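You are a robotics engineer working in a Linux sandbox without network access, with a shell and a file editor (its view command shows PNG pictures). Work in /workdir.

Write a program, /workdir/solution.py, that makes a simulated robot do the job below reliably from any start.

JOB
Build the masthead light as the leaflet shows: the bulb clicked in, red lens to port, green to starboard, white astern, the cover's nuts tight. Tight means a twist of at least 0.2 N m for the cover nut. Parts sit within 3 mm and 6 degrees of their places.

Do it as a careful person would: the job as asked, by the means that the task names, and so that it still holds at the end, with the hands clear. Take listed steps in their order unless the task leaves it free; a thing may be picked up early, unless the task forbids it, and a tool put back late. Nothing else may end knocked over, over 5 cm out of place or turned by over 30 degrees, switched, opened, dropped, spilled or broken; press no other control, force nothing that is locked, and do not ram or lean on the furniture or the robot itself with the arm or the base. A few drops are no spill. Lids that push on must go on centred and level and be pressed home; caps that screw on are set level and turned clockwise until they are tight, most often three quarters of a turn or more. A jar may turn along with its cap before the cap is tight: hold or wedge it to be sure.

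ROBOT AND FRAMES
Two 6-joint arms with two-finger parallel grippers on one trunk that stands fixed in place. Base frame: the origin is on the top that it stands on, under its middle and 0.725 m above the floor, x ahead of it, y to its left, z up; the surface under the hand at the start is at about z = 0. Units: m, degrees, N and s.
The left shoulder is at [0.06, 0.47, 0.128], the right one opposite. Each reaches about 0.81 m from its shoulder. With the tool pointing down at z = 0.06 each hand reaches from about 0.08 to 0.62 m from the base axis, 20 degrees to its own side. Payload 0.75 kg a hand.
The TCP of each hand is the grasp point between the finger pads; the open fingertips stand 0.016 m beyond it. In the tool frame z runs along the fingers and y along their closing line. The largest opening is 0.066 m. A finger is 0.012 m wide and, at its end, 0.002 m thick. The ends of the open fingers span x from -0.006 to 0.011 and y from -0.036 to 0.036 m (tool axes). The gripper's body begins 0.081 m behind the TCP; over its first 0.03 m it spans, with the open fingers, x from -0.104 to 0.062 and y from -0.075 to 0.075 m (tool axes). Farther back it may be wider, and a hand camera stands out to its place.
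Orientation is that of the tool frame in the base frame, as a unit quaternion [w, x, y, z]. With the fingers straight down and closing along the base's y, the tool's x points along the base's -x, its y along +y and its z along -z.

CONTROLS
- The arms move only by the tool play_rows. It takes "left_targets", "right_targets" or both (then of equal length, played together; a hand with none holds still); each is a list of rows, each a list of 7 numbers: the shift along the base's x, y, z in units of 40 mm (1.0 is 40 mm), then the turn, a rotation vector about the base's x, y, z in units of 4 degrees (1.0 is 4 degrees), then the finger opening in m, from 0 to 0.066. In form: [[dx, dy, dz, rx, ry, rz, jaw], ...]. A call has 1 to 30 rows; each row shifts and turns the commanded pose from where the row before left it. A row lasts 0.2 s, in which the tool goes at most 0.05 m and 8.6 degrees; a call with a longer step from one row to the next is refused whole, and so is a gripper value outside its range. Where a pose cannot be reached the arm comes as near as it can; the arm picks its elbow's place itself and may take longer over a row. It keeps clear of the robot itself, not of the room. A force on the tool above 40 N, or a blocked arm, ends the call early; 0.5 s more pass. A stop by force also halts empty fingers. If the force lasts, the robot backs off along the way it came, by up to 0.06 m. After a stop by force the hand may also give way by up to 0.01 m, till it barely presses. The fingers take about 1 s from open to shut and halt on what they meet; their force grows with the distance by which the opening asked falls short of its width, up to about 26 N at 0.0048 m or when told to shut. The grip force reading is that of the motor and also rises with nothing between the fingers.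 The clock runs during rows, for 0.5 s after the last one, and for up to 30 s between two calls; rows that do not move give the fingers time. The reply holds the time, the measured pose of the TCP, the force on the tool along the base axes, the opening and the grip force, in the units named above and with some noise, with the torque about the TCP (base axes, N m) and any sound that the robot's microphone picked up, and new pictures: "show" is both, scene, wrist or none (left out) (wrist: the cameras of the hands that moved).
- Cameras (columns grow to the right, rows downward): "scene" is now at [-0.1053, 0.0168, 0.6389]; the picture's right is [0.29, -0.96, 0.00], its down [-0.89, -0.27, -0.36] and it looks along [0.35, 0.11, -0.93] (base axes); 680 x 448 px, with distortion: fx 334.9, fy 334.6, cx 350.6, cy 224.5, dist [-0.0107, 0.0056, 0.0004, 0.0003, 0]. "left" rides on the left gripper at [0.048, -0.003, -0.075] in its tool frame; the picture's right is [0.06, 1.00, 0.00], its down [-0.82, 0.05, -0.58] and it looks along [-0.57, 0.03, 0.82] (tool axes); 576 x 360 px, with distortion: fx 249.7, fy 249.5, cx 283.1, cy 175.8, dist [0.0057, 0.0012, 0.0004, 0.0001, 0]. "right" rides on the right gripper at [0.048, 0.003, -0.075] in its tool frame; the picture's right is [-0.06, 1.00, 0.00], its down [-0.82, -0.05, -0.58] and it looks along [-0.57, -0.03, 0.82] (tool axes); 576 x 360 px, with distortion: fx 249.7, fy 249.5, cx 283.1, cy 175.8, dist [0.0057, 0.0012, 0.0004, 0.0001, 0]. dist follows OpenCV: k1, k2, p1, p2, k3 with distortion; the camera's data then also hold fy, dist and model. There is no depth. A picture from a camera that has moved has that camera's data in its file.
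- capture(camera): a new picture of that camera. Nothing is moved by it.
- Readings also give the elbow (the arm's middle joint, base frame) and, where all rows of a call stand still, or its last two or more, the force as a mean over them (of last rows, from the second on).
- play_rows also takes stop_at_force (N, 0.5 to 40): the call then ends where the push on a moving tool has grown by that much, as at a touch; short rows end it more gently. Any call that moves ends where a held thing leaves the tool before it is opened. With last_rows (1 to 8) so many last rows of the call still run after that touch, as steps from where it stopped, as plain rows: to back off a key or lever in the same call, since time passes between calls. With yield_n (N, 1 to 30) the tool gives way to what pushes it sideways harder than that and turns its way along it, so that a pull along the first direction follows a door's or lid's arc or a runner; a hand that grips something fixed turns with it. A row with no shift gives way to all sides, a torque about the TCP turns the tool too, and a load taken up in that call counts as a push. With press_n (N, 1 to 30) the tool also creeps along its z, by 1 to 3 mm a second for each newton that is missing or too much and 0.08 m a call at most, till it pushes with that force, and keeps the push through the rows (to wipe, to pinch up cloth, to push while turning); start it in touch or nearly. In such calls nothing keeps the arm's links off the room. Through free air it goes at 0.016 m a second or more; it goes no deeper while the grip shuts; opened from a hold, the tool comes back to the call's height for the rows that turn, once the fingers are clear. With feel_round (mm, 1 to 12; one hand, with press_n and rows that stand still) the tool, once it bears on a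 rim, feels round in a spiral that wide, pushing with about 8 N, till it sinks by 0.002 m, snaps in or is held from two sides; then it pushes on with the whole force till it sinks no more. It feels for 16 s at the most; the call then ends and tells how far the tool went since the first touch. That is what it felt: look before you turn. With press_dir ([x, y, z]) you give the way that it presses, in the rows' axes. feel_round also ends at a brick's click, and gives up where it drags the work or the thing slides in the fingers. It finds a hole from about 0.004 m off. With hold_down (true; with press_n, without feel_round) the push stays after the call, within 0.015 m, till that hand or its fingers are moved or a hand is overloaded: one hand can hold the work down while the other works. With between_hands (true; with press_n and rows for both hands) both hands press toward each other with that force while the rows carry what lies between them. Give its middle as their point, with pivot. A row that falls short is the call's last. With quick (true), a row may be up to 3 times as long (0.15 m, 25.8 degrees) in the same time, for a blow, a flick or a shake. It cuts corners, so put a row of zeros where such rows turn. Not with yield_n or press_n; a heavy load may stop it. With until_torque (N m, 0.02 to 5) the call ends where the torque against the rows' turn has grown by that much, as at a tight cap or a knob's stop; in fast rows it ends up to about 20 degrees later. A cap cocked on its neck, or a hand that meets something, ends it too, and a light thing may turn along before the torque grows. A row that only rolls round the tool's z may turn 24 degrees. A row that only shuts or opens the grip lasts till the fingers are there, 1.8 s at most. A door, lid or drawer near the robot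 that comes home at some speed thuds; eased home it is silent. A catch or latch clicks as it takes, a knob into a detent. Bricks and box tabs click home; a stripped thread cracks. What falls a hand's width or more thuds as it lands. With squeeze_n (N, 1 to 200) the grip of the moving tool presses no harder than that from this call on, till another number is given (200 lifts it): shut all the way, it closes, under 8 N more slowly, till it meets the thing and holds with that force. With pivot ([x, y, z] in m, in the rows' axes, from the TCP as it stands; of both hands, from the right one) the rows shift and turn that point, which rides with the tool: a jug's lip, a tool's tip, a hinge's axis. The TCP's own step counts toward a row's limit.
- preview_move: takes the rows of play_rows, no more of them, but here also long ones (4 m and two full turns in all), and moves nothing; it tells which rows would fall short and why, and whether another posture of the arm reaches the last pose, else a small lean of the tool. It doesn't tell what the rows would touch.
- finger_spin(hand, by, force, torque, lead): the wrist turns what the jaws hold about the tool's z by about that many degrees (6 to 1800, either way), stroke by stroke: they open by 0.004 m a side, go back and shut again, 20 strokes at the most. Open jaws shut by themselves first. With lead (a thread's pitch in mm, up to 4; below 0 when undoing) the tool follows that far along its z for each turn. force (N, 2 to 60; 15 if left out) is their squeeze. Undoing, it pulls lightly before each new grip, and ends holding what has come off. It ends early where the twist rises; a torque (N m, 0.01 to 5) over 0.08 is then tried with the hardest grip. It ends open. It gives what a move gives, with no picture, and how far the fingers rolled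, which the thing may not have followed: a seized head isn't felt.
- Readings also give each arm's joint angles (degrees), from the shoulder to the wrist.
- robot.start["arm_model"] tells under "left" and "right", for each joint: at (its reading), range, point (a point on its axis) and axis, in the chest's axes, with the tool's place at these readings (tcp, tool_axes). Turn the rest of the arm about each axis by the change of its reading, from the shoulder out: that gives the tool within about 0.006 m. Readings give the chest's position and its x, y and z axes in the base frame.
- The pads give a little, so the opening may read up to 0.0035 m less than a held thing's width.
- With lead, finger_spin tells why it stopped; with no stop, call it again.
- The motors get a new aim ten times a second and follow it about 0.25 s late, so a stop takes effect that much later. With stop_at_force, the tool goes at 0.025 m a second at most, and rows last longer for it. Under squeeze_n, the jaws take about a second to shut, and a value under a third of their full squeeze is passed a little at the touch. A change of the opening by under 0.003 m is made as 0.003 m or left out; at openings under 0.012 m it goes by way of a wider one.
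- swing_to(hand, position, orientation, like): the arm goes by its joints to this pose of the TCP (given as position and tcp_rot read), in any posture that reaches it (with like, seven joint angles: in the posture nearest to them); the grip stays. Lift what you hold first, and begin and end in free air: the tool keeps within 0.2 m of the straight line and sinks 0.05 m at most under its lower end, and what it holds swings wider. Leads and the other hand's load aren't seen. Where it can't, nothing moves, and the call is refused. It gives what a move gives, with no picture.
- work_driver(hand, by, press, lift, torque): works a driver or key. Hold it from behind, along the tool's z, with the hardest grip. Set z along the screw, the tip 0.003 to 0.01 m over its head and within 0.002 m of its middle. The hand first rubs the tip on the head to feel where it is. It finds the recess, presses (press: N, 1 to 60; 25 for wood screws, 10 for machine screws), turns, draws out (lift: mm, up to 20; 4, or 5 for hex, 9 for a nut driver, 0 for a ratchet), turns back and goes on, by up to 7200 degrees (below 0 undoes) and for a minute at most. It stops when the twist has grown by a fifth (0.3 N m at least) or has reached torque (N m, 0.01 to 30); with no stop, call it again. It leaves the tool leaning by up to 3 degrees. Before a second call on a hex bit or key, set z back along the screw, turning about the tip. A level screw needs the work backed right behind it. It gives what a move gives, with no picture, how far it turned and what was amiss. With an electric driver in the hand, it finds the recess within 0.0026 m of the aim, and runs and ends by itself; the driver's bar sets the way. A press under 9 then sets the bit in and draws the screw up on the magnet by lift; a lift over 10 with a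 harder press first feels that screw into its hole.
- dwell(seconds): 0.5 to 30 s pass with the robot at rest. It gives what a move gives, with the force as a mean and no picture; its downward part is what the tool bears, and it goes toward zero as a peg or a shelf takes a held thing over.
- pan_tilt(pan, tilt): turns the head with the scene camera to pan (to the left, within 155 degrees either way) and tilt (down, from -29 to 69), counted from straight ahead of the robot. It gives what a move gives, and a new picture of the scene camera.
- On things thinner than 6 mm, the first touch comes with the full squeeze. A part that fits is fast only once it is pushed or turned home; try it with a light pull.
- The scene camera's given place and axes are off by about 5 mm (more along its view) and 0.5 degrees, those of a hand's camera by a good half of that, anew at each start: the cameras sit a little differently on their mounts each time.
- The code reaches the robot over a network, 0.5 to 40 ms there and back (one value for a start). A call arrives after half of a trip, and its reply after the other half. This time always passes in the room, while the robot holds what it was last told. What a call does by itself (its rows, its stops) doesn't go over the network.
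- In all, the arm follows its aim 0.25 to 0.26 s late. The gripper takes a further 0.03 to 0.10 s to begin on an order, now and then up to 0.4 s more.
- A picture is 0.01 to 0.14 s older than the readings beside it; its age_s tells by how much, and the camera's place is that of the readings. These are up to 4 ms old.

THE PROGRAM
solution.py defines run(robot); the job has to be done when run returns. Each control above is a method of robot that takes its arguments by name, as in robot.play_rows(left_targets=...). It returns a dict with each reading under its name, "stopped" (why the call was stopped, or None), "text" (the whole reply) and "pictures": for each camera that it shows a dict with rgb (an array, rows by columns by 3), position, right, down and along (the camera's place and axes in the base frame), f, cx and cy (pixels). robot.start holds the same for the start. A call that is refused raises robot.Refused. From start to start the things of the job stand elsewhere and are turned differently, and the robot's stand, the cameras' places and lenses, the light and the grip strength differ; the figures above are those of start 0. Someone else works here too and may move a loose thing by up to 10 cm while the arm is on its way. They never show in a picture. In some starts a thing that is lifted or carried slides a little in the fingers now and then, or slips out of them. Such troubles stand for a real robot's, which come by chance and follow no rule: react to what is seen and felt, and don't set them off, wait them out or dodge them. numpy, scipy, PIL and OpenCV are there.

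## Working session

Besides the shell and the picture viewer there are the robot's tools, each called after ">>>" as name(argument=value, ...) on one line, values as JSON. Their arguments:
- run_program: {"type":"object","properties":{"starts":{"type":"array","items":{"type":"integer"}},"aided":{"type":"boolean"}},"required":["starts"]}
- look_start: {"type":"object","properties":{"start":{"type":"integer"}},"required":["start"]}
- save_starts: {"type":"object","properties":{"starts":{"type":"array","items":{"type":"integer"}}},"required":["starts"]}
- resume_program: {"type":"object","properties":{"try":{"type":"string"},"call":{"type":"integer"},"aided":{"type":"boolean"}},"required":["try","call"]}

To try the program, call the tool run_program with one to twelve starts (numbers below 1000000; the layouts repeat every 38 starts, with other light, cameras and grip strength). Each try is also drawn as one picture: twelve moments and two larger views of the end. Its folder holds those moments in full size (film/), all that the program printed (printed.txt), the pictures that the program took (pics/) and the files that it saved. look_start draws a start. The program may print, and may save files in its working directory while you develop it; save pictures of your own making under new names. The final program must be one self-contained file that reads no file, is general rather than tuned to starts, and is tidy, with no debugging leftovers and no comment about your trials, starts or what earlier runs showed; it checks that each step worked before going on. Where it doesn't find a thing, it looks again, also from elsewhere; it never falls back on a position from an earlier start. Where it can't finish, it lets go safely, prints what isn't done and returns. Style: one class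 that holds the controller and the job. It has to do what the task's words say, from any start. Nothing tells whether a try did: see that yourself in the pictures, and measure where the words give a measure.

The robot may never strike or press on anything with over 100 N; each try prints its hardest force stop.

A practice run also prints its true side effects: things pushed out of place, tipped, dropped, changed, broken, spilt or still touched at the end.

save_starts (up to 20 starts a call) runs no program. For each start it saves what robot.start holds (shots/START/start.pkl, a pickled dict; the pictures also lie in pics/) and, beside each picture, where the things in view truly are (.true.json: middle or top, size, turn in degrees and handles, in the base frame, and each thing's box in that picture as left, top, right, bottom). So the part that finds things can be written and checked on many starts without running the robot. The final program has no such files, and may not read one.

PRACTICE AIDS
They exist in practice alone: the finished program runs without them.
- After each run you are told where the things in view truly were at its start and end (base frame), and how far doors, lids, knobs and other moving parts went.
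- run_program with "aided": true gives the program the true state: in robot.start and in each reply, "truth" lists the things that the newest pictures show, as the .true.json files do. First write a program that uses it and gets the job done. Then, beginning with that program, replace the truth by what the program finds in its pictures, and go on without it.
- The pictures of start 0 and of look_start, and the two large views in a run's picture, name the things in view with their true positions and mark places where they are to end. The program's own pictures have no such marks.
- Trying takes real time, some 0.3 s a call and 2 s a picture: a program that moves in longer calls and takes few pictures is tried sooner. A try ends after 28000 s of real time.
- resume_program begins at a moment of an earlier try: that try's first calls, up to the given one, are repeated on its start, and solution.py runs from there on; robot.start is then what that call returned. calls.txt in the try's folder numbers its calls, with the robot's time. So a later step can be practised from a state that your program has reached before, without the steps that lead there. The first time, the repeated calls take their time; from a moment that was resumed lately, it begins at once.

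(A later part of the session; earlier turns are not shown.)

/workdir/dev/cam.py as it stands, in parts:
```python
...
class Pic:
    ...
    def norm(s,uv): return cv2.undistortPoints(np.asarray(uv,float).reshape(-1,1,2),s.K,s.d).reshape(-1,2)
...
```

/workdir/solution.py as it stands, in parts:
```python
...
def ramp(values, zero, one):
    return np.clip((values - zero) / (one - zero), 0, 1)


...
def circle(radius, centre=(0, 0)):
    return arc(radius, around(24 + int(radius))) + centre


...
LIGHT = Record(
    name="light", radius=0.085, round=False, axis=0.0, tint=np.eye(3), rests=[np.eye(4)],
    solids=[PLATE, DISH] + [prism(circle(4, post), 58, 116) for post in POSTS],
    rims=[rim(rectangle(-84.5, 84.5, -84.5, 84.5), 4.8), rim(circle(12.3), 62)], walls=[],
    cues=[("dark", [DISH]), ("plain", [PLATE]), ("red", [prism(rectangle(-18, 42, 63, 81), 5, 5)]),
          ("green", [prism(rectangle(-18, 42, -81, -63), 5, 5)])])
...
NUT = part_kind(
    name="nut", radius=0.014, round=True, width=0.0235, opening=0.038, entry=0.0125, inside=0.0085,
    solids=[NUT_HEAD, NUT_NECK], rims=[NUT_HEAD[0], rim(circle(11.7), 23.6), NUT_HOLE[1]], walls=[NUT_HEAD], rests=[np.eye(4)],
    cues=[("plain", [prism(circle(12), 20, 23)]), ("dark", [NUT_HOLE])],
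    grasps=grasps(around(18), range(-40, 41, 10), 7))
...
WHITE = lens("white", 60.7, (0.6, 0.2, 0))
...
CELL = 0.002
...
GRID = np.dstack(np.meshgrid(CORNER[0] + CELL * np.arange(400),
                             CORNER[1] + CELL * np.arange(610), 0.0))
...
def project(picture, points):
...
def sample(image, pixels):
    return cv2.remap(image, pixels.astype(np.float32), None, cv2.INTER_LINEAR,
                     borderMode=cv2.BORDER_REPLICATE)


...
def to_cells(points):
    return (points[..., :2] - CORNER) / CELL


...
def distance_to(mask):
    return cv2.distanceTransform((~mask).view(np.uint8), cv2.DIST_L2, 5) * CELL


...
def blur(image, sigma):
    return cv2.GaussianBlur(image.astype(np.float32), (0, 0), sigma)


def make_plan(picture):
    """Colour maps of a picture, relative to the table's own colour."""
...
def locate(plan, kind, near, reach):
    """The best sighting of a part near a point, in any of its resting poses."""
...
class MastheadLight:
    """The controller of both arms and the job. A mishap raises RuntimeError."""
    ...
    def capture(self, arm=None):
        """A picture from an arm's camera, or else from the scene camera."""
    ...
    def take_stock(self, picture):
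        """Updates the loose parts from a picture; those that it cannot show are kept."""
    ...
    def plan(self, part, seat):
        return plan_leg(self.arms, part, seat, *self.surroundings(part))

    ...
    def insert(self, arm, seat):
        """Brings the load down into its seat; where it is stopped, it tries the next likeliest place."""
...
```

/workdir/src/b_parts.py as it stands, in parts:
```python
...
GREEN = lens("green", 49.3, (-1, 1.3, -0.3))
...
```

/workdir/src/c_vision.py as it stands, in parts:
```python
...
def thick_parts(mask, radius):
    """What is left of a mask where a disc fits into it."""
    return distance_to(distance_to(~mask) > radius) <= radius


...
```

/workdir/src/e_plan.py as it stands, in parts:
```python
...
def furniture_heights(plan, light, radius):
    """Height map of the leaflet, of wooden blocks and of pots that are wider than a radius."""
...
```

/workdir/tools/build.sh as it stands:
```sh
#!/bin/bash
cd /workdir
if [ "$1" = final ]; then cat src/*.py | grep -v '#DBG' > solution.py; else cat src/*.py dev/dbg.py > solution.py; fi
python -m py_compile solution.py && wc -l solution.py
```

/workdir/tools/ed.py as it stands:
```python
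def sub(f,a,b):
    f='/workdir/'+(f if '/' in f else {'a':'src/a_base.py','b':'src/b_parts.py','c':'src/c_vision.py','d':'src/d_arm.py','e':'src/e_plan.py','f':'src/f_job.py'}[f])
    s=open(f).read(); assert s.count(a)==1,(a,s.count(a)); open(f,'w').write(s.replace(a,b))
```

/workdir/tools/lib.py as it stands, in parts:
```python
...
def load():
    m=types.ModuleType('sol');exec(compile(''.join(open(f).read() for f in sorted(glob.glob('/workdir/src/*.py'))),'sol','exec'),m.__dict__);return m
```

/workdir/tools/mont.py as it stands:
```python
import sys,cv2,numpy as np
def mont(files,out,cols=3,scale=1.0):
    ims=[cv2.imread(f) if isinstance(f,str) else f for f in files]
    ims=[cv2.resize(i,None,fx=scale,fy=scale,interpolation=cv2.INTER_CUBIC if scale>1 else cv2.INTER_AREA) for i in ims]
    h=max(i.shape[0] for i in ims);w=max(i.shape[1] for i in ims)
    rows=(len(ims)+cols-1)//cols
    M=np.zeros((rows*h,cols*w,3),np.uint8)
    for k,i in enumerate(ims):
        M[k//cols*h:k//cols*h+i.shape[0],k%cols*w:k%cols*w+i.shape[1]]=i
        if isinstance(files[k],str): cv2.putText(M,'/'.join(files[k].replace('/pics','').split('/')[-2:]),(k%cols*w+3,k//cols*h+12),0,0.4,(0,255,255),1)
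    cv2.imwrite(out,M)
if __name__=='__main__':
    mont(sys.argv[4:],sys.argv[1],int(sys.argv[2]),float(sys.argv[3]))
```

View /workdir/view/m.png

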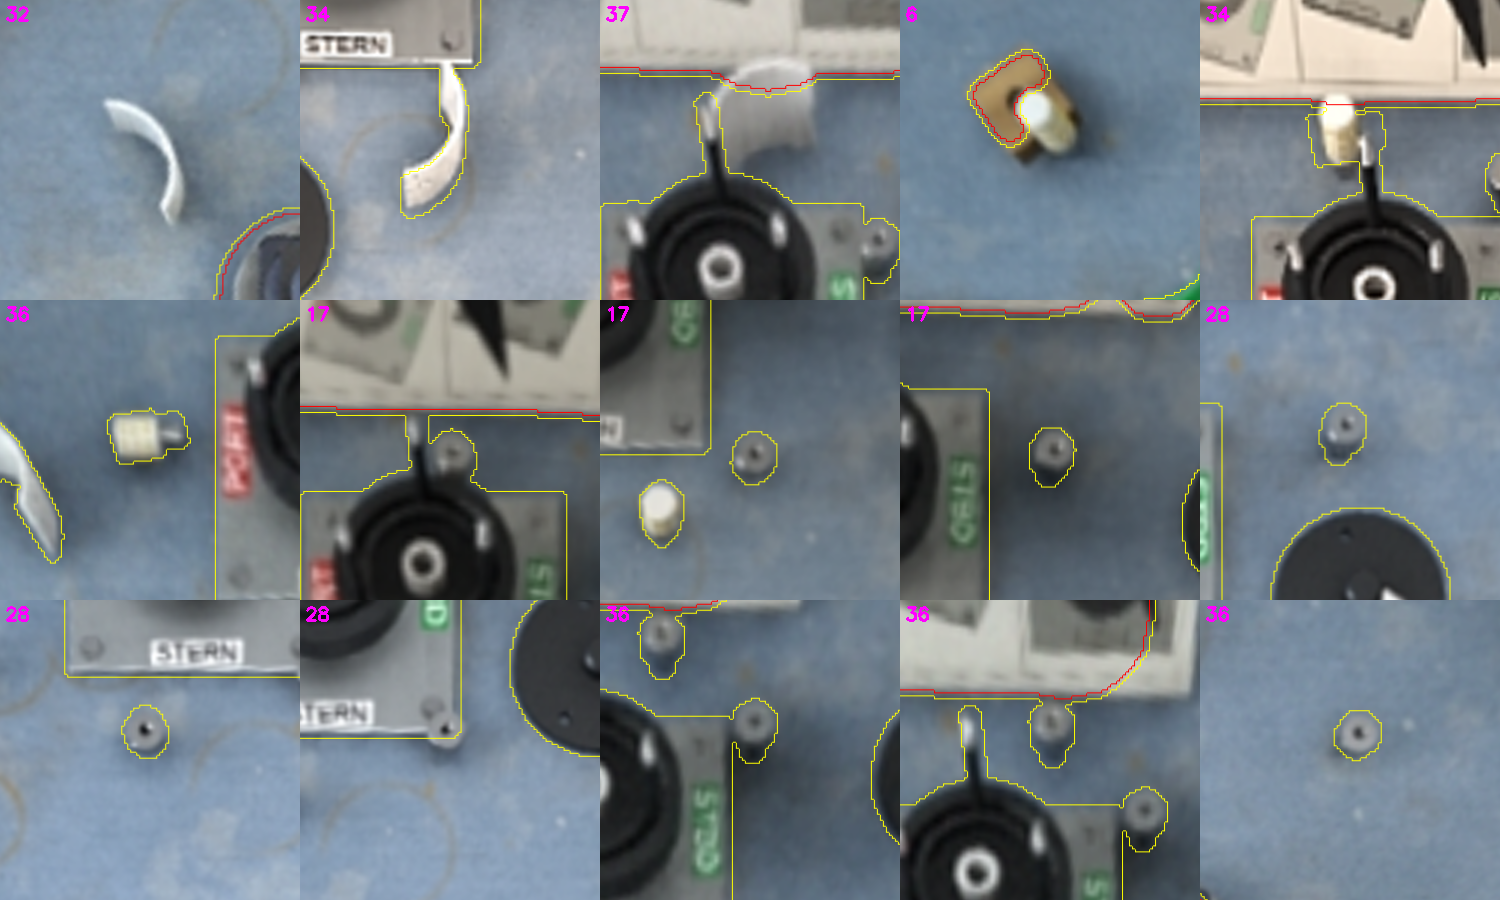

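```bash
cd /workdir; python - <<'E'
import sys;sys.path.insert(0,'tools')
from ed import sub
sub('c','''    plain = ramp(warm, 0.10, 0.21)
    maps = {"warm": warm, "plain": plain, "grey": plain * ramp(warm, 0.4, 0.3), "bright": level / 0.8, "dark": -level / 0.3,
            "white": plain * ramp(level, 0.05, 0.35), "yellow": 4 * ramp(warm, 0.30, 0.50) * (lime > 0),
            "red": ramp(red - green, 0.25, 0.55), "green": ramp(lime, 0.10, 0.30) * (green > red)}
    return Record(picture=picture, seen=seen, maps=maps, covered=blur(plain + maps["green"], 1) > 0.7)''',
'''    foreign = ramp(warm + 0.2 * np.maximum(level - blur(level, 10) - 0.1, 0), 0.10, 0.21)
    plain = foreign * ramp(warm, 0.75, 0.6)
    maps = {"warm": warm, "plain": plain, "grey": plain * ramp(warm, 0.4, 0.3),
            "bright": level / 0.8, "dark": -level / 0.3,
            "white": plain * ramp(level, 0.05, 0.35), "yellow": 4 * plain * ramp(warm, 0.30, 0.50) * (lime > 0),
            "red": ramp(red - green, 0.25, 0.55), "green": ramp(lime, 0.10, 0.30) * (green > red)}
    return Record(picture=picture, seen=seen, maps=maps, covered=blur(foreign + maps["green"], 1) > 0.7)''')
sub('f','''plan.seen &= distance_to(fixtures > 0) > 2 * CELL''','''plan.seen &= distance_to(fixtures > 0.02) > 2 * CELL''')
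E
tools/build.sh; cat > tools/t_sc.py <<'E'
import sys,json,pickle,time,os;sys.path.insert(0,'/workdir');sys.path.insert(0,'/workdir/tools')
import solution as S;from solution import *
from multiprocessing import Pool
cv2.setNumThreads(1)
def one(s):
    out={}
    st=pickle.load(open(f'shots/{s}/start.pkl','rb'));tr=json.load(open(f'shots/{s}/pics/000_scene.true.json'))['things']
    od=detect
    def det(plan,kind,least):
        F=od(plan,kind,.25)
        T=[t for t in tr if t['name'].endswith(kind.name)]
        if T:out[kind.name]=([(lambda f:(round(float(f.score),2),s,*(['rest%d'%f.rest] if bool(f.rest)!=(t['tilt']>30) else [])))(max([f for f in F if norm(f.spot-t['centre'][:2])<.045]+[Record(score=0,rest=0)],key=lambda f:f.score)) for t in T],
                        [(round(float(f.score),2),s,(f.spot*100).round().astype(int).tolist(),f.rest) for f in F if all(norm(f.spot-t['centre'][:2])>.045 for t in T)])
        return [f for f in F if f.score>least]
    S.detect=det;S.say=lambda *a:None
    j=MastheadLight(Record(start=st,capture=lambda camera:st));p=j.capture();j.light=od(make_plan(p),LIGHT,.4)[0];j.take_stock(p)
    return out
R=Pool(2).map(one,sorted(int(d) for d in os.listdir('shots') if d.isdigit()))
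for k in R[0]:
    print(k,'true',sorted(sum((r[k][0] for r in R),[]))[:7],'wrong rest',[x for x in sum((r[k][0] for r in R),[]) if len(x)>2]);print('     false',sorted(sum((r[k][1] for r in R),[]))[::-1][:6])
E
time python tools/t_sc.py
```

```text
1301 solution.py
cover true [(0.86, 0), (0.86, 20), (0.86, 38), (0.87, 16), (0.87, 22), (0.87, 36), (0.88, 1)] wrong rest []
     false [(0.61, 23, [60, -15], 0), (0.6, 35, [57, -13], 0), (0.6, 33, [61, -10], 0), (0.6, 31, [59, -14], 0), (0.6, 27, [64, -2], 0), (0.6, 15, [53, -14], 0)]
red lens true [(0.82, 3), (0.83, 8), (0.83, 13), (0.83, 23), (0.83, 26), (0.83, 33), (0.83, 36)] wrong rest []
     false [(0.32, 9, [63, -4], 0), (0.32, 0, [44, 13], 0), (0.31, 5, [65, -3], 0), (0.3, 24, [49, 11], 0), (0.3, 12, [55, -2], 0), (0.29, 35, [56, -7], 0)]
green lens true [(0.75, 7), (0.75, 23), (0.75, 32), (0.76, 1), (0.76, 3), (0.77, 11), (0.77, 15)] wrong rest []
     false [(0.39, 33, [59, -13], 0), (0.39, 20, [52, -9], 0), (0.38, 12, [52, -9], 0), (0.37, 34, [57, -9], 0), (0.37, 19, [52, -4], 0), (0.37, 16, [54, -9], 0)]
bulb true [(0.57, 2), (0.62, 6), (0.62, 17), (0.65, 1), (0.67, 32), (0.69, 21), (0.69, 25)] wrong rest []
     false [(0.55, 26, [23, -40], 0), (0.54, 39, [33, -43], 0), (0.54, 38, [20, -41], 1), (0.54, 22, [25, -35], 0), (0.54, 16, [26, -42], 1), (0.52, 20, [20, -41], 1)]
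white lens true [(0.0, 32), (0.58, 37), (0.68, 30), (0.7, 7), (0.71, 26), (0.71, 34), (0.72, 3)] wrong rest []
     false [(0.6, 11, [27, -45], 0), (0.59, 21, [21, -39], 0), (0.57, 32, [25, -41], 0), (0.57, 24, [21, -39], 0), (0.57, 8, [27, -43], 0), (0.57, 4, [26, -44], 0)]
nut true [(0.0, 28), (0.35, 21), (0.6, 36), (0.66, 17), (0.67, 7), (0.7, 37), (0.73, 2)] wrong rest []
     false [(0.68, 36, [61, 34], 0), (0.63, 3, [54, 24], 0), (0.63, 3, [13, 59], 0), (0.62, 37, [15, -53], 0), (0.62, 8, [14, -53], 0), (0.6, 22, [65, 55], 0)]
real	2m25.884s
user	4m47.164s
sys	0m1.336s
```

```bash
cd /workdir; cat > /tmp/t.py <<'E'
import sys,json,pickle,time,os;sys.path.insert(0,'/workdir');sys.path.insert(0,'/workdir/tools')
import solution as S;from solution import *
from mont import mont
ims=[]
od=detect
for s,K in ((32,WHITE),(21,NUT),(36,NUT),(3,NUT)):
    st=pickle.load(open(f'shots/{s}/start.pkl','rb'));tr=json.load(open(f'shots/{s}/pics/000_scene.true.json'))['things']
    def det(plan,kind,least):
        F=od(plan,kind,least)
        if kind is K:
            p=plan.picture
            im=sample(p.image-12,project(p,GRID)).clip(0,255).astype(np.uint8)[...,::-1].copy()
            m=np.dstack([plan.maps[kind.cues[0][0]]*255]*3).astype(np.uint8);m[~plan.seen]=(90,0,0)
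            for f in F:
                for a in (im,m):cv2.circle(a,tuple(to_cells(f.spot).astype(int).tolist()),16,(0,0,255))
            ims.extend(a.transpose(1,0,2)[::-1,::-1].copy() for a in (im,m))
            for t in tr:
                if t['name'].endswith(kind.name):print(s,t['centre'],locate(plan,kind,np.array(t['centre'][:2]),.03).score)
        return F
    S.detect=det;S.say=lambda *a:None
    j=MastheadLight(Record(start=st,capture=lambda camera:st));p=j.capture();j.light=od(make_plan(p),LIGHT,.4)[0];j.take_stock(p)
mont(ims,'view/m.png',4,.8)
E
python /tmp/t.py
```

```text
32 [0.091, 0.101, 0.025] 0.7528939
21 [0.128, 0.169, 0.012] 0.8010442
21 [0.131, 0.263, 0.012] 0.6459869
21 [0.121, 0.068, 0.012] 0.8724185
36 [0.447, -0.053, 0.012] 0.7463831
36 [0.505, 0.006, 0.012] 0.5950481
36 [0.141, -0.131, 0.012] 0.88196796
3 [0.258, 0.118, 0.012] 0.8684137
3 [0.331, -0.193, 0.012] 0.8764502
3 [0.318, -0.046, 0.012] 0.8924968
```

View /workdir/view/m.png

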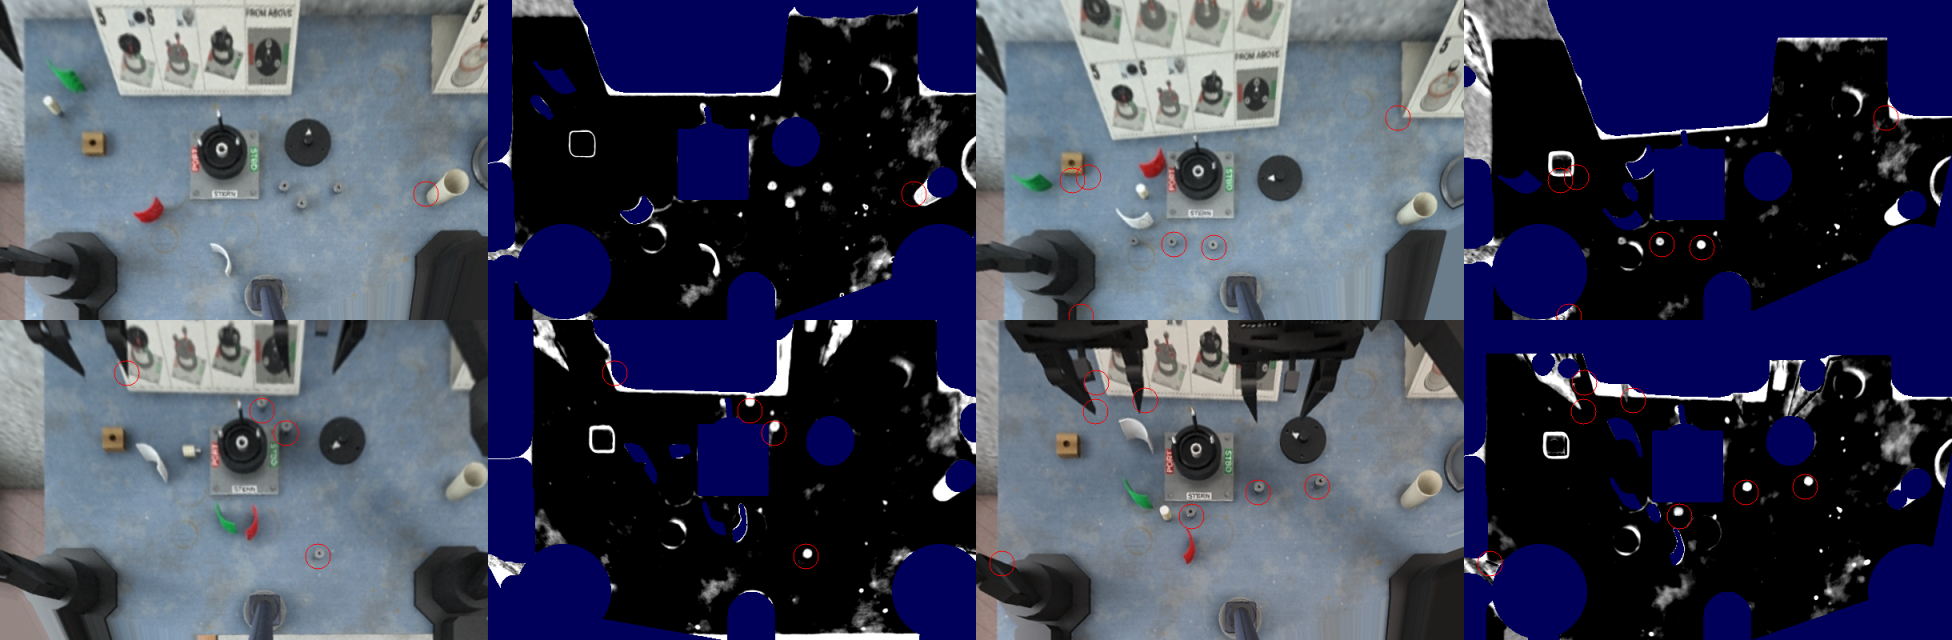

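```bash
cd /workdir; python - <<'E'
import sys;sys.path.insert(0,'tools')
from ed import sub
sub('e','''    wood = distance_to(thick_parts(unknown & (plan.maps["warm"] > 0.65), 0.006))
    pots = thick_parts(unknown & ~backdrop & (wood > 0.01), radius)
    return np.maximum.reduce([slope, 0.085 * pots, 0.015 * (wood < 0.003)])''',
'''    thick = thick_parts(unknown & ~backdrop & (plan.maps["warm"] < 0.7), 0.016)
    labels, count = ndimage.label(thick)
    warmth = ndimage.mean(plan.maps["warm"], labels, np.arange(count + 1))
    radius = ndimage.maximum(distance_to(~thick), labels, np.arange(count + 1))
    return np.maximum(slope, 0.085 * (thick & ((warmth > 0.3) | (radius > 0.03))[labels]))


def block_heights(plan):
    """Height map of wooden blocks."""
    return 0.015 * (distance_to(thick_parts(plan.seen & (plan.maps["warm"] > 0.65), 0.006)) < 0.003)''')
sub('e','''def furniture_heights(plan, light, radius):
    """Height map of the leaflet, of wooden blocks and of pots that are wider than a radius."""''','''def furniture_heights(plan, light):
    """Height map of the leaflet, which leans back, and of pots and cups."""''')
sub('f','''            if kind is GREEN or kind is WHITE:
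                fixtures = np.maximum(fixtures, furniture_heights(plan, self.light, 0.03 if kind is GREEN else 0.021))
                plan.seen &= distance_to(fixtures > 0.02) > 2 * CELL
''','''            if kind is GREEN or kind is WHITE:
                fixtures = np.maximum(fixtures, furniture_heights(plan, self.light) if kind is GREEN else block_heights(plan))
                plan.seen &= distance_to(fixtures > 0) > 2 * CELL
''')
sub('c','''(blobs > max(0.02, 0.25 * blobs.max()))''','''(blobs > max(0.02, 0.15 * blobs.max()))''')
sub('c','''[:25 if kind is NUT else 12]''','''[:40]''')
sub('c','''            spot, span = (where @ inv(rest))[:2, 3], 0.01
''','''            spot, span = (where @ inv(rest))[:2, 3], 0.01
            if score < 0.2:
                break
''')
E
tools/build.sh; time python tools/t_sc.py
```

```text
1310 solution.py
cover true [(0.86, 0), (0.86, 20), (0.86, 38), (0.87, 16), (0.87, 22), (0.87, 36), (0.88, 1)] wrong rest []
     false [(0.61, 23, [60, -15], 0), (0.6, 35, [57, -13], 0), (0.6, 33, [61, -10], 0), (0.6, 31, [59, -14], 0), (0.6, 27, [64, -2], 0), (0.6, 20, [55, -7], 0)]
red lens true [(0.82, 3), (0.83, 8), (0.83, 13), (0.83, 23), (0.83, 26), (0.83, 33), (0.83, 36)] wrong rest []
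     false [(0.32, 9, [63, -4], 0), (0.32, 0, [44, 13], 0), (0.31, 5, [65, -3], 0), (0.3, 24, [49, 11], 0), (0.3, 12, [55, -2], 0), (0.29, 35, [56, -7], 0)]
green lens true [(0.75, 7), (0.75, 23), (0.75, 32), (0.76, 1), (0.76, 3), (0.77, 11), (0.77, 15)] wrong rest []
     false [(0.39, 33, [59, -13], 0), (0.39, 20, [52, -9], 0), (0.38, 12, [52, -9], 0), (0.37, 34, [57, -9], 0), (0.37, 19, [52, -4], 0), (0.37, 16, [54, -9], 0)]
bulb true [(0.57, 2), (0.62, 6), (0.62, 17), (0.62, 34, 'rest1'), (0.65, 1), (0.67, 32), (0.69, 21)] wrong rest [(0.62, 34, 'rest1')]
     false [(0.48, 15, [24, -44], 1), (0.47, 0, [29, 41], 1), (0.44, 38, [30, 43], 1), (0.42, 39, [-7, 15], 1), (0.38, 19, [45, -42], 1), (0.37, 39, [35, -45], 1)]
white lens true [(0.0, 30), (0.39, 37), (0.7, 7), (0.71, 26), (0.71, 34), (0.72, 3), (0.72, 4)] wrong rest []
     false [(0.48, 22, [21, 24], 0), (0.44, 3, [52, 27], 0), (0.44, 3, [51, -8], 0), (0.42, 36, [61, -9], 0), (0.39, 17, [49, -16], 0), (0.39, 4, [58, 32], 0)]
nut true [(0.32, 28), (0.63, 21), (0.65, 36), (0.66, 17), (0.67, 7), (0.7, 37), (0.73, 2)] wrong rest []
     false [(0.67, 22, [29, -52], 0), (0.62, 36, [61, 34], 0), (0.62, 8, [14, -53], 0), (0.61, 22, [65, 55], 0), (0.59, 34, [53, -13], 0), (0.59, 12, [-7, 41], 0)]
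real	3m36.946s
user	7m4.692s
sys	0m1.440s
```

```bash
cd /workdir; grep -h "spin" runs/019_start{4,11}/trace.txt | cut -c1-600 | head -5; grep -h -A3 "spin" runs/019_start4/trace.txt | cut -c1-700 | head -12; grep -h "inspect" runs/01[89]*/trace.txt | awk '{k=$4; for(i=1;i<=NF;i++) if($i=="support") print k,$(i+1),$(i-1)}' | sort | awk '{a[$1]=a[$1]" "$2"/"$3; n[$1]++; if(n[$1]<=10)b[$1]=a[$1]} END{for(k in a)print k,n[k],b[k]}'
```

```text
 458   691   spin , tilt: [4.9, 63.0]
 559   864   spin , tilt: [4.9, 63.0]
 680  1059   spin , tilt: [4.9, 63.0]
 432   615   spin , tilt: [5.1, 63.0]
 532   798   spin , tilt: [5.1, 63.0]
 458   691   spin , tilt: [4.9, 63.0]
fingers rolled: 102.0
strokes: 2
stopped: the grip shut on nothing [19.64 -8.96 19.61] T [371, 50, 118] y-110.0 t0 foot 0.106
--
 559   864   spin , tilt: [4.9, 63.0]
fingers rolled: 55.0
strokes: 2
stopped: the twist at the wrist rose to the torque asked for [ 3.8   5.83 25.79] T [312, 11, 118] y-43.0 t0 foot 0.107
--
 680  1059   spin , tilt: [4.9, 63.0]
fingers rolled: 11.0
nut 73  0.02/0.00 0.63/0.90 0.65/0.92 0.70/0.91 0.71/0.91 0.71/0.93 0.73/0.92 0.73/0.93 0.73/0.93 0.74/0.92
red 22  0.66/0.83 0.67/0.84 0.73/0.85 0.73/0.86 0.73/0.86 0.74/0.83 0.76/0.86 0.77/0.84 0.77/0.84 0.79/0.86
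white 22  0.50/0.63 0.51/0.67 0.53/0.67 0.57/0.57 0.58/0.49 0.58/0.63 0.58/0.64 0.59/0.63 0.60/0.70 0.60/0.71
bulb 27  0.53/0.78 0.55/0.54 0.56/0.69 0.56/0.74 0.58/0.72 0.60/0.76 0.61/0.30 0.63/0.73 0.64/0.77 0.69/0.74
cover 36  0.13/0.40 0.44/0.73 0.52/0.83 0.53/0.80 0.54/0.75 0.55/0.73 0.57/0.74 0.58/0.73 0.58/0.76 0.60/0.75
green 26  0.62/0.85 0.64/0.85 0.66/0.86 0.66/0.86 0.67/0.83 0.69/0.83 0.72/0.82 0.72/0.84 0.74/0.84 0.74/0.84
```

```bash
cd /workdir; for r in runs/01[89]*; do grep -h -B4 -A3 " spin" $r/trace.txt | grep -E "stroke.*(torque|twist)|rolled|^stopped" | sed 's/  */ /g' | cut -c1-150 | paste - - - | sed "s|^|${r#runs/} |; s/the twist at the wrist rose to the torque asked for/OK/; s/fingers rolled//; s/the torque against.*\t:/ :/" | cut -c1-250; done; python - <<'E'
import pickle
d=pickle.load(open('/workdir/runs/019_start4/dbg.pkl','rb'))
for i in range(448,460):
    n,kw,r=d['log'][i];print(i+1,n,r.get('left_position'),r.get('left_ft_force'),r.get('left_ft_torque'),r.get('left_grip_width'),r.get('left_joint angles',[0])[-1],r['stopped'])
E
```

```text
018_start3  485 690 stroke 2043 [-0.77 0.04 20.49] [-0.19, -0.04, -0.1] 0.0234 stopped in row 12 (left hand): the torque grew by the amount asked; the commanded 	: 24.0	stopped: OK [-0.77 -0.46 20.2 ] T [420, 100, 118] y-27.0 t0 foot 0.107
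018_start3  574 846 stroke 2056 [-2.28 -0.42 21.43] [0.14, 0.07, -0.28] 0.0234 stopped in row 14 (left hand): the torque grew by the amount asked; the commanded 	: 11.0	stopped: OK [-0.18 4.27 22.31] T [362, 61, 118] y-45.0 t0 foot 0.107
018_start3  714 1065 stroke 2059 [ 0.48 0.24 22.02] [-0.21, -0.14, -0.22] 0.0231 stopped in row 13 (left hand): the torque grew by the amount asked; the commande	: 11.0	stopped: OK [-1.33 -0.06 21.02] T [362, 139, 118] y-45.0 t0 foot 0.107
018_start5  412 578 stroke 2051 [ 0.26 -0.7 22.87] [0.02, 0.11, -0.28] 0.0234 stopped in row 14 (left hand): the torque grew by the amount asked; the commanded p	: 84.0	stopped: OK [ 2.46 0.5 17.79] T [421, 100, 118] y-173.0 t0 foot 0.107
018_start5  566 840 stroke 2030 [ 0.34 -0.5 23.77] [0.22, 0.1, -0.31] 0.0235 stopped in row 12 (left hand): the torque grew by the amount asked; the commanded po	: 11.0	stopped: OK [ 1.15 3.49 24.95] T [362, 61, 118] y78.0 t0 foot 0.107
018_start5  677 1029 stroke 2046 [ 0.28 -0.36 22.91] [0.04, -0.08, -0.15] 0.0234 stopped in row 13 (left hand): the torque grew by the amount asked; the commande	: 50.0	stopped: OK [ 4.59 7.44 22.41] T [362, 139, 118] y96.0 t0 foot 0.107
019_start11  426 596 stroke 2050 [-0.27 -1.24 21.91] [-0.25, -0.24, -0.24] 0.0234 stopped in row 14 (left hand): the torque grew by the amount asked; the commande	: 29.0	stopped: OK [ 0.4 0.49 24.8 ] T [371, 50, 118] y-92.0 t0 foot 0.107
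019_start11  526 773 stroke 2155 [ 1.3 -0.78 21.94] [-0.18, -0.17, -0.15] 0.0234 stopped in row 4 (left hand): the torque grew by the amount asked; the commanded 	: 82.0	stopped: OK [ 7.11 -3.65 23.67] T [312, 11, 118] y-5.0 t0 foot 0.106
019_start11  650 984 stroke 2043 [-0.22 -1.25 24.75] [-0.1, 0.01, -0.32] 0.0234 stopped in row 13 (left hand): the torque grew by the amount asked; the commanded 	: 36.0	stopped: OK [ 0.12 -0.53 25.05] T [312, 89, 118] y0.0 t0 foot 0.107
019_start12  413 594 stroke 2044 [-1.14 -0.22 21.17] [-0.28, -0.11, -0.09] 0.0236 stopped in row 13 (left hand): the torque grew by the amount asked; the commande	stopped: the force on the tool changed by as much as was asked; the commanded pose is n
019_start13  426 606 stroke 2070 [ 0.82 0.14 21.33] [-0.18, -0.01, -0.2] 0.0234 stopped in row 14 (left hand): the torque grew by the amount asked; the commanded 	: 12.0	stopped: OK [ 0.9 2.32 20.46] T [371, 100, 118] y-80.0 t0 foot 0.107
019_start13  515 762 stroke 2048 [ 0.19 -0.23 23.01] [-0.13, -0.01, -0.12] 0.0237 stopped in row 13 (left hand): the torque grew by the amount asked; the commande	: 12.0	stopped: OK [ 1.57 0.84 22.13] T [312, 61, 118] y91.0 t0 foot 0.107
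019_start13  631 944 stroke 2047 [ 0.75 0.28 23.54] [-0.18, -0.08, -0.23] 0.0237 stopped in row 14 (left hand): the torque grew by the amount asked; the commanded	: 11.0	stopped: OK [-0.26 1.27 24.28] T [312, 139, 118] y-172.0 t0 foot 0.107
019_start15  527 735 stroke 2081 [-2.25 -0.57 22.08] [-0.21, -0.23, -0.1] 0.0235 stopped in row 14 (left hand): the torque grew by the amount asked; the commanded	: 32.0	stopped: OK [-0.94 0.63 24.08] T [371, 50, 118] y-157.0 t0 foot 0.107
019_start15  659 943 stroke 2064 [-0.82 -0.8 20.52] [-0.09, -0.05, -0.14] 0.0238 stopped in row 14 (left hand): the torque grew by the amount asked; the commanded	: 41.0	stopped: OK [-3.05 -2.36 17.12] T [312, 11, 118] y-64.0 t0 foot 0.107
019_start15  798 1192 stroke 2096 [-1.73 -1.72 22.83] [0.22, 0.01, -0.02] 0.0232 stopped in row 3 (left hand): the torque grew by the amount asked; the commanded 	: 37.0	stopped: OK [-1.22 -0.58 23.26] T [312, 89, 118] y-52.0 t0 foot 0.107
019_start16  418 591 stroke 2041 [-1.15 -0.92 22.38] [0.28, 0.13, -0.09] 0.0238 stopped in row 13 (left hand): the torque grew by the amount asked; the commanded 	: 43.0	stopped: OK [ 2.53 2.76 22.13] T [371, 100, 118] y8.0 t0 foot 0.107
019_start16  543 793 stroke 2050 [ 0.1 -1.06 23.76] [-0.37, 0.0, -0.03] 0.023 stopped in row 14 (left hand): the torque grew by the amount asked; the commanded po	: 12.0	stopped: OK [-0.39 -0.55 21.52] T [312, 61, 118] y-156.0 t0 foot 0.107
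019_start16  681 1005 stroke 2054 [-1.25 -0.92 23.21] [-0.03, 0.07, -0.29] 0.0234 stopped in row 14 (left hand): the torque grew by the amount asked; the commande	: 6.0	stopped: OK [-0.48 -1.12 22.77] T [312, 139, 118] y78.0 t0 foot 0.107
019_start4  452 663 stroke 2155 [ 1.63 0.32 22.87] [-0.25, -0.24, -0.06] 0.0235 stopped in row 4 (left hand): the torque grew by the amount asked; the commanded 	: 102.0	stopped: the grip shut on nothing [19.64 -8.96 19.61] T [371, 50, 118] y-110.0 t
019_start4  549 839 stroke 2045 [-0.07 -1.08 25.51] [-0.35, -0.08, -0.12] 0.0235 stopped in row 12 (left hand): the torque grew by the amount asked; the commande	: 55.0	stopped: OK [ 3.8 5.83 25.79] T [312, 11, 118] y-43.0 t0 foot 0.107
019_start4  672 1039 stroke 2037 [ 3.76 1.63 23.67] [-0.2, -0.14, -0.18] 0.0235 stopped in row 13 (left hand): the torque grew by the amount asked; the commanded	: 11.0	stopped: OK [-0.6 1.25 24.99] T [312, 89, 118] y76.0 t0 foot 0.107
449 play_rows [0.3688, 0.0484, 0.1329] [3.0, -4.1, 2.5] [0.06, 0.15, -0.01] 0.0342 150.1 None
450 play_rows [0.3679, 0.049, 0.1306] [6.7, -10.9, -0.9] [0.11, -0.05, -0.06] 0.0342 150.7 None
451 play_rows [0.3688, 0.0495, 0.1309] [5.6, -7.4, 1.2] [0.18, 0.06, -0.01] 0.0235 150.9 None
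452 play_rows [0.3701, 0.0489, 0.1308] [-3.8, 4.0, 0.2] [-0.25, -0.24, -0.06] 0.0235 96.6 stopped in row 4 (left hand): the torque grew by the amount asked; the commanded pose is now the measured one
453 play_rows [0.3701, 0.0489, 0.1309] [11.8, -15.0, 0.5] [0.35, 0.22, -0.02] 0.0235 97.3 None
454 play_rows [0.3697, 0.049, 0.1344] [-0.6, 0.8, -4.0] [-0.18, -0.24, 0.0] 0.0344 97.7 None
455 swing_to [0.3698, 0.0489, 0.1345] [1.2, -0.5, -0.2] [0.03, 0.09, -0.03] 0.0344 97.7 None
456 play_rows [0.3699, 0.0492, 0.1356] [5.4, -5.9, 2.0] [0.18, 0.28, -0.02] 0.0344 0.4 None
457 play_rows [0.3682, 0.0491, 0.1317] [-8.2, 11.1, -3.2] [-0.26, -0.09, 0.0] 0.0344 0.9 None
458 finger_spin [0.3882, 0.0397, 0.1276] [2.0, -2.1, -3.2] [-0.15, -0.19, 0.04] 0.0 -154.7 the grip shut on nothing
459 swing_to [0.388, 0.0408, 0.1462] [-4.4, 5.9, -3.9] [-0.21, -0.12, 0.0] 0.0 -154.8 None
460 play_rows [0.388, 0.0408, 0.1465] [-1.6, 2.0, -1.0] [0.0, 0.02, 0.03] 0.0381 -154.8 None
```

```bash
cd /workdir; sed -n '449,453p' runs/019_start4/calls.txt | cut -c1-150; cat > solution.py <<'E'
import numpy as np
def run(robot):
    def show(tag,r):
        c=robot.capture(camera='scene')
        t=min([t for t in c['truth'] if t['name']=='cover nut'],key=lambda t:-t['centre'][2])
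        print(tag,r['left_joint angles'][-1],r['left_ft_torque'][2],np.round(np.array(r['left_position'])*1e3,1),r['left_grip_width'],r['left_grip_force'],t['yaw'],t['foot_top_z'][0],r.get('heard',''))
    for i in range(26):
        show(i,robot.play_rows(left_targets=[[0,0,0,0,0,-1,0]]+[[0]*7]*2))
    show('open',robot.play_rows(left_targets=[[0,0,0,0,0,0,.034]]*4))
E
```

```text
449 658.8 s play_rows
450 659.7 s play_rows
451 661.1 s play_rows
452 662.6 s play_rows
453 663.6 s play_rows
```

>>> resume_program(try="019_start4", call=451, aided=true)

```text
start 4: the program ran to its end; ended at 693 s after 54 calls; force stops 0; side effects: none; picture: runs/020_start4/film.png
truly, at the start (base frame, m): red lens middle [0.232, 0.237, 0.025], turned -75.0 degrees; green lens middle [0.329, 0.234, 0.025], turned 56.0 degrees; white lens middle [0.202, 0.104, 0.025], turned -81.0 degrees; light cover middle [0.158, -0.127, 0.01], turned 92.0 degrees; led bulb middle [0.404, 0.194, 0.022], turned -88.0 degrees; cover nut middle [0.197, 0.184, 0.012], turned 68.0 degrees; cover nut middle [0.191, 0.009, 0.012], turned 37.0 degrees; cover nut middle [0.307, -0.154, 0.012], turned 123.0 degrees; liner cup middle [0.248, -0.47, 0.033], turned -90.0 degrees; bulb block middle [0.378, 0.37, 0.007], turned -90.0 degrees; catch pot middle [0.328, -0.63, 0.043], turned -90.0 degrees; leaflet middle [0.595, -0.67, 0.133], turned -90.0 degrees; leaflet middle [0.577, 0.076, 0.133], turned -86.0 degrees
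truly, at the end (base frame, m): red lens middle [0.348, 0.079, 0.075], turned 55.0 degrees; green lens middle [0.347, 0.021, 0.075], turned -57.0 degrees; white lens middle [0.296, 0.049, 0.075], turned -179.0 degrees; light cover middle [0.328, 0.05, 0.11], turned -91.0 degrees; led bulb middle [0.328, 0.05, 0.072], turned -106.0 degrees; cover nut middle [0.197, 0.184, 0.012], turned 68.0 degrees; cover nut middle [0.371, 0.05, 0.118], turned -133.0 degrees; cover nut middle [0.307, -0.154, 0.012], turned 123.0 degrees; leaflet middle [0.577, 0.076, 0.133], turned -86.0 degrees; liner cup middle [0.248, -0.47, 0.033], turned -90.0 degrees; catch pot middle [0.328, -0.63, 0.043], turned -90.0 degrees; bulb block middle [0.378, 0.37, 0.007], turned -90.0 degrees; leaflet middle [0.595, -0.67, 0.133], turned -90.0 degrees
0 147.2 0.03 [368.9  49.3 130.7] 0.0235 26.3 68.0 0.0 
1 143.5 0.05 [369.   49.3 130.7] 0.0235 26.0 68.0 0.0 
2 139.3 0.06 [369.1  49.3 130.8] 0.0235 26.5 68.0 0.0 
3 135.3 0.04 [369.2  49.3 130.8] 0.0235 25.8 68.0 0.0 
4 131.3 0.05 [369.5  49.6 131.1] 0.0235 25.8 -57.0 0.106 
5 127.2 0.05 [369.7  49.6 131.3] 0.0235 26.1 -61.0 0.106 
6 123.3 0.07 [369.8  49.5 131.3] 0.0235 25.6 -65.0 0.106 
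7 119.1 0.08 [370.   49.5 131.4] 0.0235 25.8 -69.0 0.106 
8 114.9 0.1 [370.3  49.5 131.4] 0.0235 26.4 -73.0 0.106 
9 111.3 0.12 [370.4  49.4 131.4] 0.0235 26.1 -76.0 0.106 
10 107.2 0.13 [370.5  49.4 131.4] 0.0235 25.7 -80.0 0.106 
11 103.0 0.12 [370.7  49.3 131.5] 0.0235 26.2 -84.0 0.106 
12 99.0 0.08 [370.8  49.2 131.5] 0.0235 25.7 -88.0 0.106 
13 95.4 0.11 [371.   49.  131.7] 0.0235 26.2 -92.0 0.106 
14 91.2 0.1 [371.1  48.8 131.7] 0.0235 26.6 -96.0 0.106 
15 87.1 0.15 [371.1  48.7 131.7] 0.0235 25.8 -100.0 0.106 
16 83.3 0.17 [371.3  48.6 131.8] 0.0235 25.9 -104.0 0.106 
17 79.3 0.16 [371.3  48.5 131.8] 0.0235 26.4 -108.0 0.106 
18 75.6 0.2 [371.5  48.7 131.7] 0.0235 26.1 -111.0 0.106 
19 71.7 0.2 [371.5  48.5 131.9] 0.0235 26.3 -115.0 0.106 
20 67.7 0.21 [371.5  48.4 131.9] 0.0235 25.5 -118.0 0.106 
21 64.1 0.2 [371.3  48.2 132.2] 0.0235 26.1 -122.0 0.106 
22 59.9 0.19 [371.2  47.9 132.5] 0.0235 26.0 -126.0 0.106 
23 56.2 0.26 [371.1  47.7 132.7] 0.0235 26.3 -129.0 0.106 
24 52.2 0.2 [371.1  47.6 132.8] 0.0235 25.8 -133.0 0.106 
25 47.9 0.15 [369.9  47.5 134.2] 0.0238 25.7 -133.0 0.106 
open 47.9 0.04 [369.6  48.1 134.4] 0.0339 0.0 -133.0 0.106
```

```bash
cd /workdir; cat > solution.py <<'E'
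import numpy as np
def run(robot):
    def show(tag,r):
        c=robot.capture(camera='left')
        t=min([t for t in c['truth'] if t['name']=='cover nut'],key=lambda t:np.linalg.norm(np.array(t['centre'])-r['left_position']))
        print(tag,r['left_joint angles'][-1],r['left_ft_torque'][2],r['left_ft_force'],np.round(np.array(r['left_position'])*1e3,1),r['left_grip_width'],t['yaw'],t['foot_top_z'][0],r.get('heard',''))
    show('a',robot.play_rows(left_targets=[[0,0,0,0,0,-2,0]]*25+[[0]*7]*2))
    for i in range(30):
        show(i,robot.play_rows(left_targets=[[0,0,0,0,0,-.75,0]]+[[0]*7]*5))
    show('open',robot.play_rows(left_targets=[[0,0,0,0,0,0,.034]]*4))
E
```

```text
(no output)
```

>>> resume_program(try="019_start4", call=548, aided=true)

```text
start 4: the program ran to its end; ended at 895 s after 64 calls; force stops 0; side effects: none; picture: runs/021_start4/film.png
truly, at the start (base frame, m): red lens middle [0.232, 0.237, 0.025], turned -75.0 degrees; green lens middle [0.329, 0.234, 0.025], turned 56.0 degrees; white lens middle [0.202, 0.104, 0.025], turned -81.0 degrees; light cover middle [0.158, -0.127, 0.01], turned 92.0 degrees; led bulb middle [0.404, 0.194, 0.022], turned -88.0 degrees; cover nut middle [0.197, 0.184, 0.012], turned 68.0 degrees; cover nut middle [0.191, 0.009, 0.012], turned 37.0 degrees; cover nut middle [0.307, -0.154, 0.012], turned 123.0 degrees; liner cup middle [0.248, -0.47, 0.033], turned -90.0 degrees; bulb block middle [0.378, 0.37, 0.007], turned -90.0 degrees; catch pot middle [0.328, -0.63, 0.043], turned -90.0 degrees; leaflet middle [0.595, -0.67, 0.133], turned -90.0 degrees; leaflet middle [0.577, 0.076, 0.133], turned -86.0 degrees
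truly, at the end (base frame, m): white lens middle [0.296, 0.049, 0.075], turned -179.0 degrees; light cover middle [0.328, 0.05, 0.11], turned -91.0 degrees; cover nut middle [0.312, 0.011, 0.118], turned -34.0 degrees; cover nut middle [0.371, 0.05, 0.118], turned -110.0 degrees; cover nut middle [0.307, -0.154, 0.012], turned 123.0 degrees; liner cup middle [0.248, -0.47, 0.033], turned -90.0 degrees; leaflet middle [0.577, 0.076, 0.133], turned -86.0 degrees; catch pot middle [0.328, -0.63, 0.043], turned -90.0 degrees; bulb block middle [0.378, 0.37, 0.007], turned -90.0 degrees; leaflet middle [0.595, -0.67, 0.133], turned -90.0 degrees
a -48.1 0.03 [2.2, -7.1, -5.4] [309.5   6.7 136.2] 0.0235 25.0 0.107 
0 -50.8 0.1 [9.1, -19.9, 2.8] [309.4   6.7 136.2] 0.0235 23.0 0.107 
1 -53.8 0.02 [3.5, -5.1, -6.5] [309.5   7.  136.2] 0.0235 19.0 0.107 
2 -56.8 0.03 [1.2, -4.9, -8.3] [309.5   7.  136.2] 0.0235 15.0 0.107 
3 -59.6 0.02 [3.4, -5.0, -7.2] [309.5   7.1 136.3] 0.0235 13.0 0.107 
4 -63.0 0.07 [10.7, -21.4, 1.2] [309.5   7.1 136.3] 0.0235 10.0 0.107 
5 -65.8 0.06 [9.8, -19.3, 1.3] [309.4   7.1 136.3] 0.0235 7.0 0.107 
6 -68.8 0.02 [9.2, -19.7, 0.3] [309.4   7.2 136.3] 0.0235 4.0 0.107 
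7 -71.7 0.08 [9.2, -20.1, 0.7] [309.4   7.2 136.3] 0.0235 1.0 0.107 
8 -74.8 0.09 [10.7, -20.7, 1.9] [309.1   7.4 135.9] 0.0235 -3.0 0.107 
9 -77.4 0.06 [6.4, -11.7, -3.0] [309.1   7.4 135.9] 0.0235 -5.0 0.107 
10 -80.6 0.08 [8.5, -16.8, 1.6] [309.1   7.4 136. ] 0.0235 -8.0 0.107 
11 -83.5 0.09 [4.9, -10.2, -1.8] [309.    7.4 135.9] 0.0235 -11.0 0.107 
12 -86.3 0.1 [5.2, -11.6, -1.4] [309.    7.4 136. ] 0.0235 -14.0 0.107 
13 -89.4 0.1 [7.3, -16.2, 2.9] [309.1   7.4 136. ] 0.0235 -17.0 0.107 
14 -92.0 0.12 [7.7, -15.4, -0.5] [309.    7.5 136. ] 0.0235 -20.0 0.107 
15 -94.9 0.14 [8.0, -16.1, 2.5] [309.    7.5 136. ] 0.0235 -23.0 0.107 
16 -97.7 0.19 [6.5, -15.2, 1.4] [309.    7.5 136. ] 0.0238 -25.0 0.107 
17 -100.6 0.18 [9.0, -17.4, 3.3] [309.2   7.7 136. ] 0.0235 -27.0 0.107 
18 -103.3 0.2 [8.6, -17.4, 2.8] [309.3   7.7 136. ] 0.0238 -29.0 0.107 
19 -106.6 0.23 [8.1, -17.0, 1.4] [309.8   7.9 136.2] 0.0238 -31.0 0.107 
20 -109.3 0.22 [8.4, -16.8, 2.8] [310.1   7.9 136.2] 0.0238 -32.0 0.107 
21 -112.4 0.3 [8.8, -17.8, 1.5] [310.6   8.  136.1] 0.0238 -32.0 0.107 
22 -115.3 0.19 [7.0, -12.7, -1.7] [311.1   8.  136.2] 0.0241 -33.0 0.107 
23 -119.0 0.08 [10.3, -18.3, -2.8] [312.    7.8 136.3] 0.0238 -33.0 0.107 
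24 -121.4 0.24 [10.3, -21.0, -0.4] [312.5   7.6 136.3] 0.0238 -33.0 0.107 
25 -125.0 0.15 [9.4, -16.2, -4.5] [313.1   7.1 136.5] 0.0235 -33.0 0.107 
26 -127.5 0.21 [11.0, -21.6, 0.7] [313.5   6.9 136.5] 0.0232 -34.0 0.107 
27 -130.6 0.14 [12.8, -23.8, -0.9] [314.    6.9 136.6] 0.023 -34.0 0.107 
28 -133.5 0.22 [7.9, -15.3, -5.6] [314.5   6.7 136.6] 0.023 -34.0 0.107 
29 -136.8 0.18 [12.0, -22.2, -2.4] [315.1   6.2 136.5] 0.0227 -34.0 0.107 
open -136.8 0.04 [2.6, -4.0, 2.0] [315.7   6.  135.9] 0.0336 -34.0 0.107
```

```bash
cd /workdir; cat > solution.py <<'E'
import numpy as np
def run(robot):
    def show(tag,r):
        c=robot.capture(camera='left')
        t=min([t for t in c['truth'] if t['name']=='cover nut'],key=lambda t:np.linalg.norm(np.array(t['centre'])-r['left_position']))
        print(tag,r['left_joint angles'][-1],r['left_ft_torque'][2],r['left_ft_force'],np.round(np.array(r['left_position'])*1e3,1),r['left_grip_width'],r['left_grip_force'],t['yaw'],t['foot_top_z'][0],r.get('heard',''),(r['stopped'] or '')[:60])
    show('a',robot.play_rows(left_targets=[[0,0,0,0,0,-5,0]]*12+[[0]*7]*2))
    for i in range(7):
        show('twist',robot.play_rows(left_targets=[[0,0,0,0,0,-5.8,0]]+[[0]*7]*2))
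        robot.play_rows(left_targets=[[0,0,0,0,0,0,.034]]*2)
        robot.play_rows(left_targets=[[0,0,0,0,0,5.8,.034]]+[[0,0,0,0,0,0,.034]]+[[0]*7]*3)
    robot.play_rows(left_targets=[[0,0,0,0,0,0,.034]]*2)
    robot.play_rows(left_targets=[[0,0,0,0,0,5,.034]]*4)
    for tq in (.3,.3,.4,.5):
        r=robot.finger_spin(hand='left',by=30,force=60,torque=tq);show('spin %s %s'%(tq,r['fingers rolled']),r)
E
```

```text
(no output)
```

>>> resume_program(try="019_start4", call=548, aided=true)

```text
start 4: the program ran to its end; ended at 884 s after 40 calls; force stops 0; side effects: ml nut0 is still touched; picture: runs/022_start4/film.png
truly, at the start (base frame, m): red lens middle [0.232, 0.237, 0.025], turned -75.0 degrees; green lens middle [0.329, 0.234, 0.025], turned 56.0 degrees; white lens middle [0.202, 0.104, 0.025], turned -81.0 degrees; light cover middle [0.158, -0.127, 0.01], turned 92.0 degrees; led bulb middle [0.404, 0.194, 0.022], turned -88.0 degrees; cover nut middle [0.197, 0.184, 0.012], turned 68.0 degrees; cover nut middle [0.191, 0.009, 0.012], turned 37.0 degrees; cover nut middle [0.307, -0.154, 0.012], turned 123.0 degrees; liner cup middle [0.248, -0.47, 0.033], turned -90.0 degrees; bulb block middle [0.378, 0.37, 0.007], turned -90.0 degrees; catch pot middle [0.328, -0.63, 0.043], turned -90.0 degrees; leaflet middle [0.595, -0.67, 0.133], turned -90.0 degrees; leaflet middle [0.577, 0.076, 0.133], turned -86.0 degrees
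truly, at the end (base frame, m): white lens middle [0.296, 0.049, 0.075], turned -179.0 degrees; light cover middle [0.328, 0.05, 0.11], turned -91.0 degrees; cover nut middle [0.312, 0.011, 0.118], turned -33.0 degrees; cover nut middle [0.371, 0.05, 0.118], turned -110.0 degrees; cover nut middle [0.307, -0.154, 0.012], turned 123.0 degrees; liner cup middle [0.248, -0.47, 0.033], turned -90.0 degrees; leaflet middle [0.577, 0.076, 0.133], turned -86.0 degrees; catch pot middle [0.328, -0.63, 0.043], turned -90.0 degrees; bulb block middle [0.378, 0.37, 0.007], turned -90.0 degrees; leaflet middle [0.595, -0.67, 0.133], turned -90.0 degrees
a -87.3 0.09 [8.9, -20.3, 2.9] [309.1   7.3 136. ] 0.0238 25.6 -15.0 0.107  
twist -109.4 0.25 [8.8, -18.2, 3.2] [310.    7.9 135.8] 0.0238 25.8 -33.0 0.107  
twist -110.9 0.04 [5.7, -12.6, 9.3] [309.5   9.4 146. ] 0.0 20.0 -33.0 0.107  
twist -110.7 0.03 [5.9, -11.2, 9.9] [310.1  10.5 146. ] 0.0 20.5 -33.0 0.107  
twist -110.6 0.0 [4.8, -9.5, 10.1] [311.    9.6 146.1] 0.0 20.6 -33.0 0.107  
twist -110.5 0.06 [5.9, -10.8, 9.7] [309.3   9.2 146. ] 0.0 20.6 -33.0 0.107  
twist -110.7 0.07 [6.1, -11.5, 10.0] [309.    8.9 145.5] 0.0 20.4 -33.0 0.107  
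twist -110.9 0.08 [7.0, -13.4, 10.1] [308.9   8.7 145.9] 0.0 20.7 -33.0 0.107  
spin 0.3 0.0 -9.0 0.0 [-6.1, 9.9, -4.6] [304.6  20.7 144.6] 0.0 20.4 -33.0 0.107  the grip shut on nothing
spin 0.3 0.0 -9.0 -0.01 [2.9, -4.9, 2.4] [304.5  20.3 144.4] 0.0 20.3 -33.0 0.107  the jaws are shut, and hold nothing
spin 0.4 0.0 -9.0 0.03 [2.2, -4.1, 1.4] [304.5  20.4 144.3] 0.0 20.7 -33.0 0.107  the jaws are shut, and hold nothing
spin 0.5 0.0 -9.0 0.0 [1.8, -2.8, 2.7] [304.5  20.4 144.2] 0.0 20.1 -33.0 0.107  the jaws are shut, and hold nothing
```

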